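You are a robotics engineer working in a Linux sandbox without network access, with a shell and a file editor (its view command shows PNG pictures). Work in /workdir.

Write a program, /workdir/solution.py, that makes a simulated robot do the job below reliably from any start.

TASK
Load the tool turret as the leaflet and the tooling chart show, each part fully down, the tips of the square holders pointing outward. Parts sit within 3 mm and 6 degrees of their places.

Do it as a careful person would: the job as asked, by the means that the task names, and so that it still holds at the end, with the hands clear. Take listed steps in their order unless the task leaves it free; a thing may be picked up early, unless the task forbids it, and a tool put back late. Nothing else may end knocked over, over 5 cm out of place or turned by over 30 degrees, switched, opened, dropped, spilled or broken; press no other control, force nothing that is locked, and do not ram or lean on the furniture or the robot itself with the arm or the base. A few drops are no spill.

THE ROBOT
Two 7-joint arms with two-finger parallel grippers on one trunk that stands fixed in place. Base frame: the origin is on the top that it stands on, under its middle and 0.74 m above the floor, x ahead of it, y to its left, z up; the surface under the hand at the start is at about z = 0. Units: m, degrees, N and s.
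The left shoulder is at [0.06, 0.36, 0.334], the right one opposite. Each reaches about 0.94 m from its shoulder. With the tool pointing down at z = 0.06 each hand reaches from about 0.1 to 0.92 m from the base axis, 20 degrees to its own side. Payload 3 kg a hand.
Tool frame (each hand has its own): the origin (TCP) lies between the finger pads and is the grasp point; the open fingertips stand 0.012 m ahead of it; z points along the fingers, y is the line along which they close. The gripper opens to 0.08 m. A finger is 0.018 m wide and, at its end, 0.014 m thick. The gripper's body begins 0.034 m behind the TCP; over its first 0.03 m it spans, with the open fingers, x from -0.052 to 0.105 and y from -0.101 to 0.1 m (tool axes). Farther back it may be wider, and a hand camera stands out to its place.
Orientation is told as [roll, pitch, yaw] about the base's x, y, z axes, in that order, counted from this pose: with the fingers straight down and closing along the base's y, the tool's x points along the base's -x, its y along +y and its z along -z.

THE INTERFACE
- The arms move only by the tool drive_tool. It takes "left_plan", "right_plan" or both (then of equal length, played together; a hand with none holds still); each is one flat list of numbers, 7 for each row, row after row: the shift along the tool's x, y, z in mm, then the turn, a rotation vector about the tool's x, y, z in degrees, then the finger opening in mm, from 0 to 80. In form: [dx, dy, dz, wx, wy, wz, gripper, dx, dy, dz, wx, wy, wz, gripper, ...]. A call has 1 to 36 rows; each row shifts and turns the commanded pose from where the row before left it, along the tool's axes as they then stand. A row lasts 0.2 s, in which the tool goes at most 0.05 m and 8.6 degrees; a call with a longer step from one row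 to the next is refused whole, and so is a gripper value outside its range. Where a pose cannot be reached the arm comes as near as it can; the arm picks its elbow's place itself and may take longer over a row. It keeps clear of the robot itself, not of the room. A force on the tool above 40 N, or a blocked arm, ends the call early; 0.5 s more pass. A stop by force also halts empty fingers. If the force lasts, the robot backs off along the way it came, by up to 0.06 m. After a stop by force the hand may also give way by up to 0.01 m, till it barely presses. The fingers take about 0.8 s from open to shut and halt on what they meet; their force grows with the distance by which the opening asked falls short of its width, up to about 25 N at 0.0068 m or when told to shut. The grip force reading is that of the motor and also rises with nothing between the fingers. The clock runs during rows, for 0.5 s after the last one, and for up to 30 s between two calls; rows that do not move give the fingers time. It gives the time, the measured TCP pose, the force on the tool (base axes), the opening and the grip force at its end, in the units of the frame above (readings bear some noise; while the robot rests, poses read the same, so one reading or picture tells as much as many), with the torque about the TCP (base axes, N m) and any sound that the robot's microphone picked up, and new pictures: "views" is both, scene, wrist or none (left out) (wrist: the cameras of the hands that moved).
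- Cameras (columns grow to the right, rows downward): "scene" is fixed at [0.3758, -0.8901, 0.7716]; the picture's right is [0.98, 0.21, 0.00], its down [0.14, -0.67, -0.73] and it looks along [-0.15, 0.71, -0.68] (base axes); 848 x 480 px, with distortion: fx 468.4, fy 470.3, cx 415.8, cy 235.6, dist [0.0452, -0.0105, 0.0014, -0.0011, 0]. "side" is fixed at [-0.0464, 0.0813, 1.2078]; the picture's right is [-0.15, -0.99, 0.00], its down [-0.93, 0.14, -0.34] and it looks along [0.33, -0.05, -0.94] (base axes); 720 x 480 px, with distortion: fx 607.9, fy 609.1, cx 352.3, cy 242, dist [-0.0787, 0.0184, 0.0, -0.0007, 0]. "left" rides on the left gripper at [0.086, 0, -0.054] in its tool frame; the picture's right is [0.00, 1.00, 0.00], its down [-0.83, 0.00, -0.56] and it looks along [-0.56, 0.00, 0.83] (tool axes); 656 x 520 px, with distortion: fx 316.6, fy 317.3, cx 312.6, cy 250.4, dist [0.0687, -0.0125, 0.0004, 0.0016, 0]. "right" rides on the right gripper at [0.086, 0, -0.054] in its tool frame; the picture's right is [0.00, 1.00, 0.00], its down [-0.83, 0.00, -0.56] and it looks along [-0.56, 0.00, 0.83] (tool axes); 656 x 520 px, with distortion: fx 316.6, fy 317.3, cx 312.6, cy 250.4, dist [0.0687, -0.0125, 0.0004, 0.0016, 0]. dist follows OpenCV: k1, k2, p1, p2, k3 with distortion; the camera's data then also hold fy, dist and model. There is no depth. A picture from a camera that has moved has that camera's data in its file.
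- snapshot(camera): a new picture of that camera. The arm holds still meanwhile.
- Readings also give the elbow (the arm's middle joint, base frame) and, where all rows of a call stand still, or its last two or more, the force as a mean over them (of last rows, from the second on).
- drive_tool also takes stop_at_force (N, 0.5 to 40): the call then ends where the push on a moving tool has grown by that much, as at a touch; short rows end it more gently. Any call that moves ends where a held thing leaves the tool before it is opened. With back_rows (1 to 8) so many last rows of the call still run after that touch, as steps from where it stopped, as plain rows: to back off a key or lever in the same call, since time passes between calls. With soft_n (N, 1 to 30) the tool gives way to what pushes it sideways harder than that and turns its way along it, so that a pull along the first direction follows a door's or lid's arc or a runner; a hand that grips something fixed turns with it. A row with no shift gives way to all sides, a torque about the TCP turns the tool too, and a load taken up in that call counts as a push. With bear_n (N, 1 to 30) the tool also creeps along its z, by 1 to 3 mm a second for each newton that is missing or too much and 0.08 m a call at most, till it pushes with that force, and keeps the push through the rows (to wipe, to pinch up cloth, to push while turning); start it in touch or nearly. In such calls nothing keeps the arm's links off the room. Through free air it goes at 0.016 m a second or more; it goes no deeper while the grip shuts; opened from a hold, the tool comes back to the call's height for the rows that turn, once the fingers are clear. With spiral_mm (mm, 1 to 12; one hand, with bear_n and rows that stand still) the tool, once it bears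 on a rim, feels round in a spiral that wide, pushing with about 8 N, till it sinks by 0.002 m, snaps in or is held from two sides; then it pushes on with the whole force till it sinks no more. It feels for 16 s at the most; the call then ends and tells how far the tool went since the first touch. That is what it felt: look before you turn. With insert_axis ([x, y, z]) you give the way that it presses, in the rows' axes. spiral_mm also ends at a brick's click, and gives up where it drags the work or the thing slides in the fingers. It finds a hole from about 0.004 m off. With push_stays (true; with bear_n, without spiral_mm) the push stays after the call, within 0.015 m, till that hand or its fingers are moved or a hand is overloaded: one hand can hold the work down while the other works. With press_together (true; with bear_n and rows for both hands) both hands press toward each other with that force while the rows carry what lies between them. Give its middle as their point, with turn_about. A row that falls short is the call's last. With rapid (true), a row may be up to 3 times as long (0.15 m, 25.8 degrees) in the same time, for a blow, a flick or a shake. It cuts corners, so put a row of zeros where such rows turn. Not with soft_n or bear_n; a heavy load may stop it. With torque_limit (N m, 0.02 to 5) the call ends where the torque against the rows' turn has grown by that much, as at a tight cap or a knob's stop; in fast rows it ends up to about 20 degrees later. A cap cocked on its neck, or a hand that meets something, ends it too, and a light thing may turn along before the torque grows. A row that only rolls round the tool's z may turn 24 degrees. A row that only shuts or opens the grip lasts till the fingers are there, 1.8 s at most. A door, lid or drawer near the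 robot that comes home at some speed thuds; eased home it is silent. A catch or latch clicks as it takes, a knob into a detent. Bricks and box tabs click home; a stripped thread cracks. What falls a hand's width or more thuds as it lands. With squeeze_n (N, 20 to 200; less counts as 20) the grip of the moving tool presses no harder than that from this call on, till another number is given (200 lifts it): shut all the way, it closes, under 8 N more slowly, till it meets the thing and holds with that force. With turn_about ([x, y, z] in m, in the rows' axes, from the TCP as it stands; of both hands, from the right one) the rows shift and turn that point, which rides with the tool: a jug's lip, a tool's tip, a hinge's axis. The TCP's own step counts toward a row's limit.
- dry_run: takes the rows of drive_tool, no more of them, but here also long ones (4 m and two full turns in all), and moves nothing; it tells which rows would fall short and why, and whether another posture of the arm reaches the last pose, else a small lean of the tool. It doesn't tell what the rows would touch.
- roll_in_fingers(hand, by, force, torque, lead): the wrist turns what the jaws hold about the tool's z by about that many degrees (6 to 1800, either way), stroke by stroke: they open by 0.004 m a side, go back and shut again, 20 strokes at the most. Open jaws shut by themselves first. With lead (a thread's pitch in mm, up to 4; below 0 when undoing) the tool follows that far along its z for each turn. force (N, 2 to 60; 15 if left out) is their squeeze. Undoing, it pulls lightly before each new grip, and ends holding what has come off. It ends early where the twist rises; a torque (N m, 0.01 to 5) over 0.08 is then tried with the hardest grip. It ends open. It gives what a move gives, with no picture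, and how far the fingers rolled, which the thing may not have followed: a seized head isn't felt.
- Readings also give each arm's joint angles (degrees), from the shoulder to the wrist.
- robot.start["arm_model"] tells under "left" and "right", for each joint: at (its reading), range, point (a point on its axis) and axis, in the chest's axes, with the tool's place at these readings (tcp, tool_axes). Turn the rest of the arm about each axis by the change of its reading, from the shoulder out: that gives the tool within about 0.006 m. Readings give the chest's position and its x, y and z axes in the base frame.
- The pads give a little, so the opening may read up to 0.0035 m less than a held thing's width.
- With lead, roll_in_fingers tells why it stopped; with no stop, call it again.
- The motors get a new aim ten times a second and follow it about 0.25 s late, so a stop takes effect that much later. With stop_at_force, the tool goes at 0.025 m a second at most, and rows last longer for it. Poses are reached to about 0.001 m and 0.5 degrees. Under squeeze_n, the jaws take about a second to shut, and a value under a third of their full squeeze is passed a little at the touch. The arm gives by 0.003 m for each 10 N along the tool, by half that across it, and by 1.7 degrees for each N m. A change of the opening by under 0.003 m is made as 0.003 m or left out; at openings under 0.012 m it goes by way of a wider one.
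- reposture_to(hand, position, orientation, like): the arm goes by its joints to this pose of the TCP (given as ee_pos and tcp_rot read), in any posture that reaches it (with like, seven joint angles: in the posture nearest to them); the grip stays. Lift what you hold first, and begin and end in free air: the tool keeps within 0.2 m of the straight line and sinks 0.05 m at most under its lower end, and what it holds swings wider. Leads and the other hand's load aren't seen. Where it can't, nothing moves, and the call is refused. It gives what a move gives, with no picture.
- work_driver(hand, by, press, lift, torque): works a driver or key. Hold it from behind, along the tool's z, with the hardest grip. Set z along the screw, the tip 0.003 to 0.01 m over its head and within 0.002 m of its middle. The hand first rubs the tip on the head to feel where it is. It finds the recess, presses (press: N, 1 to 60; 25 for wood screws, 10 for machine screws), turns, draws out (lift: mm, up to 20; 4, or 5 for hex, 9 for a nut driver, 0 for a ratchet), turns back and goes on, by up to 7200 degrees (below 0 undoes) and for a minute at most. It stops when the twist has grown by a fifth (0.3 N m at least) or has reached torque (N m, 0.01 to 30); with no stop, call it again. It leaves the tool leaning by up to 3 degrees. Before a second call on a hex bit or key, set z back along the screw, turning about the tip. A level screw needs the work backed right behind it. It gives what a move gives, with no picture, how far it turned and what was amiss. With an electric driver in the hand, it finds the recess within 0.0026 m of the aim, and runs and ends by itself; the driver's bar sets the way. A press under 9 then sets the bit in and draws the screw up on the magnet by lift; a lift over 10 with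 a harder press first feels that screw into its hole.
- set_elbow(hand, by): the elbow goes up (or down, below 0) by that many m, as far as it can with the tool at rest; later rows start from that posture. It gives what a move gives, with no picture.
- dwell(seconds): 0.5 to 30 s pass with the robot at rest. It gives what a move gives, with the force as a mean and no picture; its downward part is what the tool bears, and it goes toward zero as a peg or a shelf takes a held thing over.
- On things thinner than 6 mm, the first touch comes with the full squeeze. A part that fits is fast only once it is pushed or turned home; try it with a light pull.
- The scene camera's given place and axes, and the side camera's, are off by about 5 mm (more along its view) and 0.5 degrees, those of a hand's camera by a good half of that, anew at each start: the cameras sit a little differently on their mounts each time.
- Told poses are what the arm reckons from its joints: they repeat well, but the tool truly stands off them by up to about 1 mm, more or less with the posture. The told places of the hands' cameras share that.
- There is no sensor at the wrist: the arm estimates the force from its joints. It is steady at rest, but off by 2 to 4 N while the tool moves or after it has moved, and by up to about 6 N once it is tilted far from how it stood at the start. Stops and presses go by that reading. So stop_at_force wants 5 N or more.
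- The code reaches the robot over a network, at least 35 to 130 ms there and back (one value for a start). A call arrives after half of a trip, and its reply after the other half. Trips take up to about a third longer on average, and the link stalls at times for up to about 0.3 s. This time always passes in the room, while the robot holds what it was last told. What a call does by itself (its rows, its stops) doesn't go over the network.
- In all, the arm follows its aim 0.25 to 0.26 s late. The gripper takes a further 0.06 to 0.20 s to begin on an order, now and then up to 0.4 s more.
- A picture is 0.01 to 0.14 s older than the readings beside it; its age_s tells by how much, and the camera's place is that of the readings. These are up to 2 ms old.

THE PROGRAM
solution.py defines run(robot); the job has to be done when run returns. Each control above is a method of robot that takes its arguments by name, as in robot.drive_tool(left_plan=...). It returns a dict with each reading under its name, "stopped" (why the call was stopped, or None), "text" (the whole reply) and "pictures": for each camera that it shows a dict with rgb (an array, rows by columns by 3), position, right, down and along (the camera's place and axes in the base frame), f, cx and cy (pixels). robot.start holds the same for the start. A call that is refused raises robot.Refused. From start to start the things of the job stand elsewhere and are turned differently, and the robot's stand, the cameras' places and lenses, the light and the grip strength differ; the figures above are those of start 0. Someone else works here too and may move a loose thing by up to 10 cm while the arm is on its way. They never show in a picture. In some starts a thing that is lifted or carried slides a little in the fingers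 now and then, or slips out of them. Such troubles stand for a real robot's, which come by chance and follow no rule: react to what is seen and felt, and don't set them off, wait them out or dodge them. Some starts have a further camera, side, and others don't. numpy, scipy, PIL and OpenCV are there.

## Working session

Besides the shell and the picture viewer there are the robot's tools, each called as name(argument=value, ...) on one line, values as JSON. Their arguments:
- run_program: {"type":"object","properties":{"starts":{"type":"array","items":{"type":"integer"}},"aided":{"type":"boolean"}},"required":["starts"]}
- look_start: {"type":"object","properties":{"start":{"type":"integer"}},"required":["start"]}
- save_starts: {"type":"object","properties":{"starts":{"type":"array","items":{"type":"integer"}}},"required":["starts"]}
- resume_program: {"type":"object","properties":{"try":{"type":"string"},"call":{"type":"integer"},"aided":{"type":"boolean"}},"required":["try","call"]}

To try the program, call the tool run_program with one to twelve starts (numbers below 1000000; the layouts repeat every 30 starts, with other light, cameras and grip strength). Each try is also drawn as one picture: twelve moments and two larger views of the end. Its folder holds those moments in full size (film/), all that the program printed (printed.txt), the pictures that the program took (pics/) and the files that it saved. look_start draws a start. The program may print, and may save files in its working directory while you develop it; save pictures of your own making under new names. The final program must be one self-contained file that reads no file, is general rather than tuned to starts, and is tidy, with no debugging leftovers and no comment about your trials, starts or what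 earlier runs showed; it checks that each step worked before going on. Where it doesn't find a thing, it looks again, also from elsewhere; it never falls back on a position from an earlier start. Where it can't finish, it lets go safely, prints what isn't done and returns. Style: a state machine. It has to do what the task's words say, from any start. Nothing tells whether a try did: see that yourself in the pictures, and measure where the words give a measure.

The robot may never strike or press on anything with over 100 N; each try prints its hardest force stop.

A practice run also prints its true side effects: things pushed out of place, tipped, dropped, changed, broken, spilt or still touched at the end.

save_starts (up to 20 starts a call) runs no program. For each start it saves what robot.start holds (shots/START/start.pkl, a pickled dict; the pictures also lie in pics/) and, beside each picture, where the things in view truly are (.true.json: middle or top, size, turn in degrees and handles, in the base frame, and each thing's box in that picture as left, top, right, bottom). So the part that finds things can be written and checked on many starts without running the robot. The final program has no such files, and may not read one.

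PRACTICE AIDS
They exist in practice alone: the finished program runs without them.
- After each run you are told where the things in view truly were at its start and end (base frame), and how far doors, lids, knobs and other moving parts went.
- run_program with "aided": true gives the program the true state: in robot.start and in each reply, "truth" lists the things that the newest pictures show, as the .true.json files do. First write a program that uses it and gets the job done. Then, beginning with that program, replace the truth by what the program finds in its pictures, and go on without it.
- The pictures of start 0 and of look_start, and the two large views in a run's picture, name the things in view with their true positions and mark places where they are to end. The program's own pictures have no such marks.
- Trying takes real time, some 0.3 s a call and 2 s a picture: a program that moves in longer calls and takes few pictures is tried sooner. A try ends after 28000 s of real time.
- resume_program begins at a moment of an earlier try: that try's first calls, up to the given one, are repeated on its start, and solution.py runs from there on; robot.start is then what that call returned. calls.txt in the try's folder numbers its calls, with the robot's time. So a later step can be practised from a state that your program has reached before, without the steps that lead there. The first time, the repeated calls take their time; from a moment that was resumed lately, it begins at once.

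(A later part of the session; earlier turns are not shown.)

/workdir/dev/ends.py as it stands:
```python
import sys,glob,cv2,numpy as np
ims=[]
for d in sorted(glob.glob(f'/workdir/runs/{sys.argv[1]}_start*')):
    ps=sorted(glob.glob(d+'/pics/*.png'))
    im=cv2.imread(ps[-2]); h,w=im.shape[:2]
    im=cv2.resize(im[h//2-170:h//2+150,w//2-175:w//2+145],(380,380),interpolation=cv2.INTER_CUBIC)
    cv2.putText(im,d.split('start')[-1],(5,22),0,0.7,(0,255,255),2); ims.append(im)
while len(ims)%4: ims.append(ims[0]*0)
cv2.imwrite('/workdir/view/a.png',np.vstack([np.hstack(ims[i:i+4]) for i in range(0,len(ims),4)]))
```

run_program(starts=[230,231,232,233,234,235,236,237,238,239])

```text
start 230: the program ran to its end; ended at 621 s after 379 calls; force stops 0; side effects: none; picture: runs/032_start230/film.png
truly, at the start (base frame, m): round tool holder middle [0.445, 0.023, 0.034], turned 37.0 degrees; round tool holder middle [0.424, 0.114, 0.034], turned -18.0 degrees; round tool holder middle [0.258, -0.222, 0.034], turned 148.0 degrees; round tool holder middle [0.176, -0.013, 0.034], turned 155.0 degrees; square tool holder middle [0.175, 0.091, 0.033], turned -85.0 degrees; square tool holder middle [0.456, -0.447, 0.033], turned -175.0 degrees; blanking stopper middle [0.444, 0.251, 0.022], turned 27.0 degrees; blanking stopper middle [0.213, -0.16, 0.022], turned -88.0 degrees; reducing sleeve middle [0.193, 0.34, 0.019], turned -56.0 degrees; reducing sleeve middle [0.425, -0.57, 0.019], turned 27.0 degrees; twist drill middle [0.335, 0.329, 0.062], turned -89.0 degrees; reamer middle [0.227, -0.499, 0.049], turned -83.0 degrees; boring bar middle [0.39, 0.331, 0.05], turned -89.0 degrees; stock stop middle [0.43, -0.254, 0.034], turned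 12.0 degrees; leaflet middle [0.607, -0.047, 0.133], turned -95.0 degrees; tool stand middle [0.335, 0.329, 0.016], turned -89.0 degrees
truly, at the end (base frame, m): round tool holder middle [0.401, -0.161, 0.058], turned 126.0 degrees; round tool holder middle [0.279, -0.161, 0.058], turned -124.0 degrees; round tool holder middle [0.426, -0.1, 0.058], turned -96.0 degrees; round tool holder middle [0.34, -0.014, 0.058], turned 125.0 degrees; square tool holder middle [0.409, -0.03, 0.057], turned 45.0 degrees; square tool holder middle [0.241, -0.1, 0.057], turned 180.0 degrees; blanking stopper middle [0.34, -0.186, 0.058], turned 43.0 degrees; blanking stopper middle [0.279, -0.039, 0.058], turned 10.0 degrees; reducing sleeve middle [0.425, -0.1, 0.085], turned 24.0 degrees; reducing sleeve middle [0.28, -0.16, 0.085], turned 75.0 degrees; twist drill middle [0.28, -0.16, 0.122], turned -3.0 degrees; reamer middle [0.425, -0.1, 0.109], turned -5.0 degrees; boring bar middle [0.401, -0.161, 0.11], turned -77.0 degrees; stock stop middle [0.34, -0.015, 0.098], turned -26.0 degrees
The turret is loaded.

start 231: the program ran to its end; ended at 714 s after 425 calls; force stops 0; side effects: none; picture: runs/032_start231/film.png
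truly, at the start (base frame, m): round tool holder middle [0.093, 0.585, 0.034], turned -49.0 degrees; round tool holder middle [0.442, 0.484, 0.034], turned 114.0 degrees; round tool holder middle [0.12, -0.142, 0.034], turned -156.0 degrees; round tool holder middle [0.416, -0.062, 0.034], turned 168.0 degrees; square tool holder middle [0.324, 0.345, 0.033], turned 171.0 degrees; square tool holder middle [0.152, -0.011, 0.033], turned 26.0 degrees; blanking stopper middle [0.233, 0.289, 0.022], turned -1.0 degrees; blanking stopper middle [0.212, 0.072, 0.022], turned -7.0 degrees; reducing sleeve middle [0.226, 0.625, 0.019], turned -44.0 degrees; reducing sleeve middle [0.319, -0.268, 0.019], turned -121.0 degrees; twist drill middle [0.411, 0.614, 0.062], turned -111.0 degrees; reamer middle [0.327, -0.19, 0.049], turned -91.0 degrees; boring bar middle [0.462, 0.594, 0.05], turned -111.0 degrees; stock stop middle [0.434, 0.069, 0.034], turned -162.0 degrees; leaflet middle [0.626, 0.233, 0.133], turned -86.0 degrees; tool stand middle [0.411, 0.614, 0.016], turned -111.0 degrees
truly, at the end (base frame, m): round tool holder middle [0.34, 0.286, 0.058], turned -110.0 degrees; round tool holder middle [0.426, 0.2, 0.058], turned 77.0 degrees; round tool holder middle [0.279, 0.14, 0.058], turned 149.0 degrees; round tool holder middle [0.4, 0.139, 0.058], turned -176.0 degrees; square tool holder middle [0.242, 0.2, 0.057], turned -180.0 degrees; square tool holder middle [0.409, 0.269, 0.057], turned 45.0 degrees; blanking stopper middle [0.279, 0.261, 0.058], turned 20.0 degrees; blanking stopper middle [0.34, 0.114, 0.058], turned 38.0 degrees; reducing sleeve middle [0.426, 0.2, 0.085], turned -62.0 degrees; reducing sleeve middle [0.279, 0.14, 0.085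], turned -127.0 degrees; twist drill middle [0.279, 0.14, 0.122], turned -149.0 degrees; reamer middle [0.426, 0.2, 0.109], turned 69.0 degrees; boring bar middle [0.4, 0.139, 0.11], turned 167.0 degrees; stock stop middle [0.34, 0.286, 0.098], turned -98.0 degrees
The turret is loaded.

start 232: the program ran to its end; ended at 851 s after 479 calls; force stops 0; side effects: none; picture: runs/032_start232/film.png
truly, at the start (base frame, m): round tool holder middle [0.254, 0.038, 0.034], turned 67.0 degrees; round tool holder middle [0.438, 0.007, 0.034], turned -41.0 degrees; round tool holder middle [0.237, -0.21, 0.034], turned 120.0 degrees; round tool holder middle [0.126, -0.089, 0.034], turned -163.0 degrees; square tool holder middle [0.422, 0.111, 0.033], turned -48.0 degrees; square tool holder middle [0.449, -0.569, 0.033], turned 139.0 degrees; blanking stopper middle [0.174, 0.219, 0.022], turned -40.0 degrees; blanking stopper middle [0.364, -0.265, 0.016], turned 162.0 degrees; reducing sleeve middle [0.464, 0.378, 0.019], turned 171.0 degrees; reducing sleeve middle [0.316, -0.526, 0.02], turned 99.0 degrees; twist drill middle [0.338, 0.328, 0.062], turned -91.0 degrees; reamer middle [0.312, -0.488, 0.049], turned -91.0 degrees; boring bar middle [0.393, 0.327, 0.05], turned -91.0 degrees; leaflet middle [0.626, -0.081, 0.133], turned -83.0 degrees; tooling chart middle [0.64, -0.53, 0.133], turned -97.0 degrees; holder stand middle [0.295, 0.175, 0.019], turned -90.0 degrees
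truly, at the end (base frame, m): round tool holder middle [0.279, -0.16, 0.058], turned 3.0 degrees; round tool holder middle [0.34, -0.014, 0.058], turned 93.0 degrees; round tool holder middle [0.401, -0.16, 0.058], turned -153.0 degrees; round tool holder middle [0.426, -0.1, 0.058], turned -110.0 degrees; square tool holder middle [0.409, -0.031, 0.057], turned 45.0 degrees; square tool holder middle [0.241, -0.1, 0.057], turned -180.0 degrees; blanking stopper middle [0.34, -0.186, 0.058], turned 50.0 degrees; blanking stopper middle [0.279, -0.039, 0.058], turned 140.0 degrees; reducing sleeve middle [0.28, -0.16, 0.085], turned 86.0 degrees; reducing sleeve middle [0.425, -0.1, 0.085], turned -161.0 degrees; twist drill middle [0.28, -0.16, 0.122], turned 4.0 degrees; reamer middle [0.425, -0.1, 0.109], turned -25.0 degrees; boring bar middle [0.4, -0.161, 0.11], turned -105.0 degrees; stock stop middle [0.34, -0.014, 0.098], turned 43.0 degrees
approach: a square holder is not where it was
The turret is loaded.

start 233: the program ran to its end; ended at 927 s after 524 calls; force stops 0; side effects: none; picture: runs/032_start233/film.png
truly, at the start (base frame, m): round tool holder middle [0.366, 0.172, 0.034], turned -17.0 degrees; round tool holder middle [0.276, 0.528, 0.034], turned 49.0 degrees; round tool holder middle [0.159, -0.107, 0.034], turned -14.0 degrees; round tool holder middle [0.003, -0.185, 0.034], turned -180.0 degrees; square tool holder middle [0.087, 0.083, 0.033], turned -145.0 degrees; square tool holder middle [0.391, -0.282, 0.033], turned -76.0 degrees; blanking stopper middle [0.293, 0.193, 0.023], turned -161.0 degrees; blanking stopper middle [0.154, -0.468, 0.022], turned -160.0 degrees; reducing sleeve middle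 [0.19, 0.497, 0.019], turned 2.0 degrees; reducing sleeve middle [0.22, -0.135, 0.019], turned 160.0 degrees; twist drill middle [0.326, 0.42, 0.062], turned -89.0 degrees; reamer middle [0.269, -0.389, 0.049], turned -93.0 degrees; boring bar middle [0.381, 0.421, 0.05], turned -89.0 degrees; stock stop middle [0.323, -0.488, 0.034], turned -164.0 degrees; leaflet middle [0.53, 0.047, 0.133], turned -86.0 degrees; tool stand middle [0.326, 0.42, 0.016], turned -89.0 degrees
truly, at the end (base frame, m): round tool holder middle [0.229, -0.061, 0.058], turned -91.0 degrees; round tool holder middle [0.351, -0.061, 0.058], turned -41.0 degrees; round tool holder middle [0.376, 0.0, 0.058], turned 89.0 degrees; round tool holder middle [0.29, 0.086, 0.058], turned 88.0 degrees; square tool holder middle [0.191, 0.0, 0.057], turned -180.0 degrees; square tool holder middle [0.359, 0.069, 0.057], turned 45.0 degrees; blanking stopper middle [0.29, -0.086, 0.058], turned -4.0 degrees; blanking stopper middle [0.229, 0.061, 0.058], turned 26.0 degrees; reducing sleeve middle [0.375, 0.0, 0.085], turned -103.0 degrees; reducing sleeve middle [0.229, -0.061, 0.085], turned -143.0 degrees; twist drill middle [0.229, -0.061, 0.122], turned -132.0 degrees; reamer middle [0.375, 0.0, 0.109], turned -73.0 degrees; boring bar middle [0.351, -0.061, 0.11], turned -103.0 degrees; stock stop middle [0.291, 0.086, 0.098], turned -159.0 degrees
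carry: the left arm was stopped (stopped (left hand): the held thing left the tool; the commanded pose is now the measured one)
The turret is loaded.

start 234: the program ran to its end; ended at 675 s after 401 calls; force stops 0; side effects: none; picture: runs/032_start234/film.png
truly, at the start (base frame, m): round tool holder middle [0.195, 0.048, 0.034], turned 110.0 degrees; round tool holder middle [0.402, 0.059, 0.034], turned 6.0 degrees; round tool holder middle [0.195, -0.159, 0.034], turned 69.0 degrees; round tool holder middle [0.464, -0.234, 0.034], turned 86.0 degrees; square tool holder middle [0.116, -0.058, 0.033], turned -113.0 degrees; square tool holder middle [0.196, -0.236, 0.033], turned -22.0 degrees; blanking stopper middle [0.167, 0.244, 0.022], turned -60.0 degrees; blanking stopper middle [0.371, -0.566, 0.022], turned 123.0 degrees; reducing sleeve middle [0.458, 0.377, 0.019], turned -24.0 degrees; reducing sleeve middle [0.216, -0.561, 0.019], turned -13.0 degrees; twist drill middle [0.318, 0.291, 0.062], turned -90.0 degrees; reamer middle [0.336, -0.491, 0.049], turned -85.0 degrees; boring bar middle [0.373, 0.29, 0.05], turned -90.0 degrees; stock stop middle [0.178, -0.425, 0.034], turned 150.0 degrees; leaflet middle [0.607, -0.086, 0.133], turned -92.0 degrees; holder stand middle [0.295, -0.375, 0.019], turned -90.0 degrees
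truly, at the end (base frame, m): round tool holder middle [0.34, -0.014, 0.058], turned 31.0 degrees; round tool holder middle [0.279, -0.161, 0.058], turned -40.0 degrees; round tool holder middle [0.401, -0.161, 0.058], turned 164.0 degrees; round tool holder middle [0.426, -0.1, 0.058], turned 105.0 degrees; square tool holder middle [0.41, -0.031, 0.057], turned 45.0 degrees; square tool holder middle [0.242, -0.1, 0.057], turned 180.0 degrees; blanking stopper middle [0.34, -0.186, 0.058], turned 77.0 degrees; blanking stopper middle [0.279, -0.039, 0.058], turned 125.0 degrees; reducing sleeve middle [0.279, -0.161, 0.085], turned -136.0 degrees; reducing sleeve middle [0.425, -0.1, 0.085], turned -8.0 degrees; twist drill middle [0.278, -0.161, 0.122], turned 20.0 degrees; reamer middle [0.425, -0.1, 0.109], turned -44.0 degrees; boring bar middle [0.401, -0.161, 0.11], turned -11.0 degrees; stock stop middle [0.34, -0.015, 0.098], turned -91.0 degrees
The turret is loaded.

start 235: the program ran to its end; ended at 1142 s after 609 calls; force stops 0; side effects: none; picture: runs/032_start235/film.png
truly, at the start (base frame, m): round tool holder middle [0.149, 0.072, 0.034], turned 133.0 degrees; round tool holder middle [0.186, 0.173, 0.034], turned 55.0 degrees; round tool holder middle [0.152, -0.005, 0.034], turned -70.0 degrees; round tool holder middle [0.219, -0.08, 0.034], turned 91.0 degrees; square tool holder middle [0.422, 0.334, 0.033], turned -66.0 degrees; square tool holder middle [0.419, -0.447, 0.033], turned -160.0 degrees; blanking stopper middle [0.369, 0.254, 0.022], turned 42.0 degrees; blanking stopper middle [0.153, -0.096, 0.016], turned -141.0 degrees; reducing sleeve middle [0.45, 0.475, 0.019], turned 120.0 degrees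; reducing sleeve middle [0.376, -0.199, 0.019], turned 4.0 degrees; twist drill middle [0.27, 0.5, 0.062], turned -63.0 degrees; reamer middle [0.261, -0.364, 0.049], turned -90.0 degrees; boring bar middle [0.319, 0.525, 0.05], turned -63.0 degrees; stock stop middle [0.422, -0.082, 0.034], turned 16.0 degrees; leaflet middle [0.601, 0.075, 0.133], turned -91.0 degrees; tool stand middle [0.27, 0.5, 0.016], turned -63.0 degrees
truly, at the end (base frame, m): round tool holder middle [0.351, -0.01, 0.058], turned -67.0 degrees; round tool holder middle [0.376, 0.05, 0.058], turned 96.0 degrees; round tool holder middle [0.23, -0.011, 0.058], turned -41.0 degrees; round tool holder middle [0.29, 0.136, 0.058], turned 124.0 degrees; square tool holder middle [0.359, 0.119, 0.057], turned 45.0 degrees; square tool holder middle [0.191, 0.05, 0.057], turned -180.0 degrees; blanking stopper middle [0.229, 0.111, 0.058], turned -38.0 degrees; blanking stopper middle [0.29, -0.036, 0.058], turned -147.0 degrees; reducing sleeve middle [0.23, -0.011, 0.085], turned 78.0 degrees; reducing sleeve middle [0.376, 0.05, 0.085], turned 168.0 degrees; twist drill middle [0.23, -0.011, 0.122], turned -117.0 degrees; reamer middle [0.376, 0.05, 0.109], turned -123.0 degrees; boring bar middle [0.35, -0.01, 0.11], turned -95.0 degrees; stock stop middle [0.289, 0.136, 0.098], turned 50.0 degrees
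carry: the right arm was stopped (stopped in row 4 (right hand): the held thing left the tool; the commanded pose is now the measured one)
align: the square holder slipped out
grip: a square holder is not where it was
carry: the left arm was stopped (stopped (left hand): the held thing left the tool; the commanded pose is now the measured one)
lift: the boring bar slipped out
The turret is loaded.

start 236: the program ran to its end; ended at 954 s after 554 calls; force stops 0; side effects: none; picture: runs/032_start236/film.png
truly, at the start (base frame, m): round tool holder middle [0.179, 0.259, 0.034], turned -172.0 degrees; round tool holder middle [0.092, 0.074, 0.034], turned -60.0 degrees; round tool holder middle [0.214, -0.305, 0.034], turned 176.0 degrees; round tool holder middle [0.382, -0.384, 0.034], turned 147.0 degrees; square tool holder middle [0.08, -0.124, 0.033], turned 75.0 degrees; square tool holder middle [0.463, -0.401, 0.033], turned 0.0 degrees; blanking stopper middle [0.171, -0.087, 0.022], turned 160.0 degrees; blanking stopper middle [0.469, -0.53, 0.022], turned -49.0 degrees; reducing sleeve middle [0.127, 0.185, 0.019], turned -155.0 degrees; reducing sleeve middle [0.194, -0.251, 0.019], turned -103.0 degrees; twist drill middle [0.39, 0.232, 0.062], turned -112.0 degrees; reamer middle [0.344, -0.602, 0.049], turned -95.0 degrees; boring bar middle [0.441, 0.211, 0.05], turned -112.0 degrees; stock stop middle [0.157, -0.572, 0.034], turned -11.0 degrees; leaflet middle [0.575, -0.095, 0.133], turned -89.0 degrees; tool stand middle [0.39, 0.232, 0.016], turned -112.0 degrees
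truly, at the end (base frame, m): round tool holder middle [0.426, -0.2, 0.058], turned -171.0 degrees; round tool holder middle [0.279, -0.26, 0.058], turned -102.0 degrees; round tool holder middle [0.34, -0.114, 0.058], turned -113.0 degrees; round tool holder middle [0.401, -0.261, 0.058], turned 119.0 degrees; square tool holder middle [0.242, -0.2, 0.057], turned 180.0 degrees; square tool holder middle [0.41, -0.13, 0.057], turned 45.0 degrees; blanking stopper middle [0.34, -0.286, 0.058], turned -95.0 degrees; blanking stopper middle [0.279, -0.139, 0.058], turned -65.0 degrees; reducing sleeve middle [0.279, -0.26, 0.085], turned -109.0 degrees; reducing sleeve middle [0.425, -0.2, 0.085], turned -156.0 degrees; twist drill middle [0.279, -0.26, 0.122], turned -59.0 degrees; reamer middle [0.425, -0.2, 0.109], turned -30.0 degrees; boring bar middle [0.401, -0.261, 0.11], turned 35.0 degrees; stock stop middle [0.34, -0.114, 0.098], turned 69.0 degrees; tool stand middle [0.343, -0.602, 0.016], turned -94.0 degrees
lift: the square holder slipped out
lower: the square holder slipped out
The turret is loaded.

start 237: the program ran to its end; ended at 716 s after 434 calls; force stops 0; side effects: none; picture: runs/032_start237/film.png
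truly, at the start (base frame, m): round tool holder middle [0.144, 0.203, 0.034], turned 150.0 degrees; round tool holder middle [0.458, 0.288, 0.034], turned -12.0 degrees; round tool holder middle [0.155, -0.217, 0.034], turned 54.0 degrees; round tool holder middle [0.215, -0.068, 0.034], turned 179.0 degrees; square tool holder middle [0.438, 0.196, 0.033], turned -43.0 degrees; square tool holder middle [0.365, -0.065, 0.02], turned -2.0 degrees; blanking stopper middle [0.212, 0.277, 0.022], turned 43.0 degrees; blanking stopper middle [0.167, -0.296, 0.022], turned -170.0 degrees; reducing sleeve middle [0.405, 0.4, 0.019], turned 175.0 degrees; reducing sleeve middle [0.171, -0.005, 0.019], turned -56.0 degrees; twist drill middle [0.296, 0.541, 0.062], turned -51.0 degrees; reamer middle [0.376, -0.343, 0.049], turned -113.0 degrees; boring bar middle [0.339, 0.576, 0.05], turned -51.0 degrees; stock stop middle [0.489, 0.026, 0.034], turned 124.0 degrees; tool stand middle [0.296, 0.541, 0.016], turned -51.0 degrees; holder stand middle [0.295, 0.375, 0.019], turned -90.0 degrees
truly, at the end (base frame, m): round tool holder middle [0.401, 0.039, 0.058], turned 173.0 degrees; round tool holder middle [0.279, 0.039, 0.058], turned -68.0 degrees; round tool holder middle [0.426, 0.1, 0.058], turned 2.0 degrees; round tool holder middle [0.34, 0.186, 0.058], turned -120.0 degrees; square tool holder middle [0.242, 0.1, 0.057], turned 180.0 degrees; square tool holder middle [0.41, 0.169, 0.057], turned 45.0 degrees; blanking stopper middle [0.34, 0.014, 0.058], turned -31.0 degrees; blanking stopper middle [0.279, 0.161, 0.058], turned 149.0 degrees; reducing sleeve middle [0.279, 0.039, 0.085], turned 158.0 degrees; reducing sleeve middle [0.425, 0.1, 0.085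], turned -136.0 degrees; twist drill middle [0.279, 0.039, 0.122], turned -152.0 degrees; reamer middle [0.425, 0.1, 0.109], turned -169.0 degrees; boring bar middle [0.401, 0.039, 0.11], turned -62.0 degrees; stock stop middle [0.34, 0.185, 0.098], turned 117.0 degrees; tool stand middle [0.296, 0.541, 0.016], turned -51.0 degrees
The turret is loaded.

start 238: the program ran to its end; ended at 880 s after 503 calls; force stops 0; side effects: none; picture: runs/032_start238/film.png
truly, at the start (base frame, m): round tool holder middle [0.177, 0.211, 0.034], turned -105.0 degrees; round tool holder middle [0.46, 0.301, 0.034], turned -15.0 degrees; round tool holder middle [0.213, 0.125, 0.034], turned 81.0 degrees; round tool holder middle [0.289, 0.03, 0.034], turned -70.0 degrees; square tool holder middle [0.292, 0.377, 0.033], turned -23.0 degrees; square tool holder middle [0.458, -0.132, 0.033], turned 119.0 degrees; blanking stopper middle [0.155, 0.581, 0.016], turned 72.0 degrees; blanking stopper middle [0.445, 0.029, 0.022], turned -62.0 degrees; reducing sleeve middle [0.096, 0.652, 0.019], turned -144.0 degrees; reducing sleeve middle [0.188, -0.213, 0.019], turned 136.0 degrees; twist drill middle [0.434, 0.624, 0.062], turned -109.0 degrees; reamer middle [0.315, -0.2, 0.049], turned -90.0 degrees; boring bar middle [0.486, 0.606, 0.05], turned -109.0 degrees; stock stop middle [0.462, -0.296, 0.034], turned 139.0 degrees; leaflet middle [0.656, 0.241, 0.133], turned -91.0 degrees; tooling chart middle [0.629, -0.202, 0.133], turned -99.0 degrees
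truly, at the end (base frame, m): round tool holder middle [0.401, 0.139, 0.058], turned -127.0 degrees; round tool holder middle [0.28, 0.139, 0.058], turned 7.0 degrees; round tool holder middle [0.426, 0.2, 0.058], turned 43.0 degrees; round tool holder middle [0.34, 0.286, 0.058], turned -84.0 degrees; square tool holder middle [0.409, 0.269, 0.057], turned 45.0 degrees; square tool holder middle [0.242, 0.2, 0.057], turned -180.0 degrees; blanking stopper middle [0.279, 0.261, 0.058], turned 93.0 degrees; blanking stopper middle [0.34, 0.114, 0.058], turned -121.0 degrees; reducing sleeve middle [0.426, 0.2, 0.085], turned 150.0 degrees; reducing sleeve middle [0.28, 0.139, 0.085], turned 67.0 degrees; twist drill middle [0.28, 0.139, 0.122], turned 170.0 degrees; reamer middle [0.426, 0.199, 0.109], turned 79.0 degrees; boring bar middle [0.4, 0.139, 0.11], turned -95.0 degrees; stock stop middle [0.339, 0.286, 0.098], turned 138.0 degrees
The turret is loaded.

start 239: the program ran to its end; ended at 676 s after 416 calls; force stops 0; side effects: none; picture: runs/032_start239/film.png
truly, at the start (base frame, m): round tool holder middle [0.242, 0.044, 0.034], turned -55.0 degrees; round tool holder middle [0.426, 0.193, 0.034], turned 0.0 degrees; round tool holder middle [0.423, -0.424, 0.034], turned 131.0 degrees; round tool holder middle [0.064, -0.217, 0.034], turned -158.0 degrees; square tool holder middle [0.088, 0.151, 0.033], turned 159.0 degrees; square tool holder middle [0.154, -0.124, 0.033], turned -122.0 degrees; blanking stopper middle [0.187, 0.278, 0.022], turned -50.0 degrees; blanking stopper middle [0.446, -0.342, 0.022], turned 81.0 degrees; reducing sleeve middle [0.489, 0.218, 0.019], turned -68.0 degrees; reducing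 sleeve middle [0.242, -0.233, 0.019], turned 102.0 degrees; twist drill middle [0.321, 0.307, 0.062], turned -93.0 degrees; reamer middle [0.331, -0.497, 0.049], turned -88.0 degrees; boring bar middle [0.376, 0.305, 0.05], turned -93.0 degrees; stock stop middle [0.365, -0.585, 0.034], turned 76.0 degrees; leaflet middle [0.625, 0.012, 0.133], turned -92.0 degrees; tooling chart middle [0.61, -0.488, 0.133], turned -99.0 degrees
truly, at the end (base frame, m): round tool holder middle [0.34, -0.014, 0.058], turned -38.0 degrees; round tool holder middle [0.4, -0.161, 0.058], turned 74.0 degrees; round tool holder middle [0.279, -0.16, 0.058], turned -173.0 degrees; round tool holder middle [0.426, -0.1, 0.058], turned 113.0 degrees; square tool holder middle [0.242, -0.1, 0.057], turned -180.0 degrees; square tool holder middle [0.409, -0.031, 0.057], turned 45.0 degrees; blanking stopper middle [0.279, -0.039, 0.058], turned -51.0 degrees; blanking stopper middle [0.34, -0.186, 0.058], turned 67.0 degrees; reducing sleeve middle [0.279, -0.161, 0.085], turned -166.0 degrees; reducing sleeve middle [0.426, -0.1, 0.085], turned 164.0 degrees; twist drill middle [0.279, -0.161, 0.122], turned 4.0 degrees; reamer middle [0.426, -0.101, 0.109], turned -60.0 degrees; boring bar middle [0.4, -0.161, 0.11], turned -60.0 degrees; stock stop middle [0.34, -0.014, 0.098], turned 119.0 degrees
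grip: a sleeve is not where it was
The turret is loaded.
```

```bash
cd /workdir/dev; python ends.py 032
```

```text
(no output)
```

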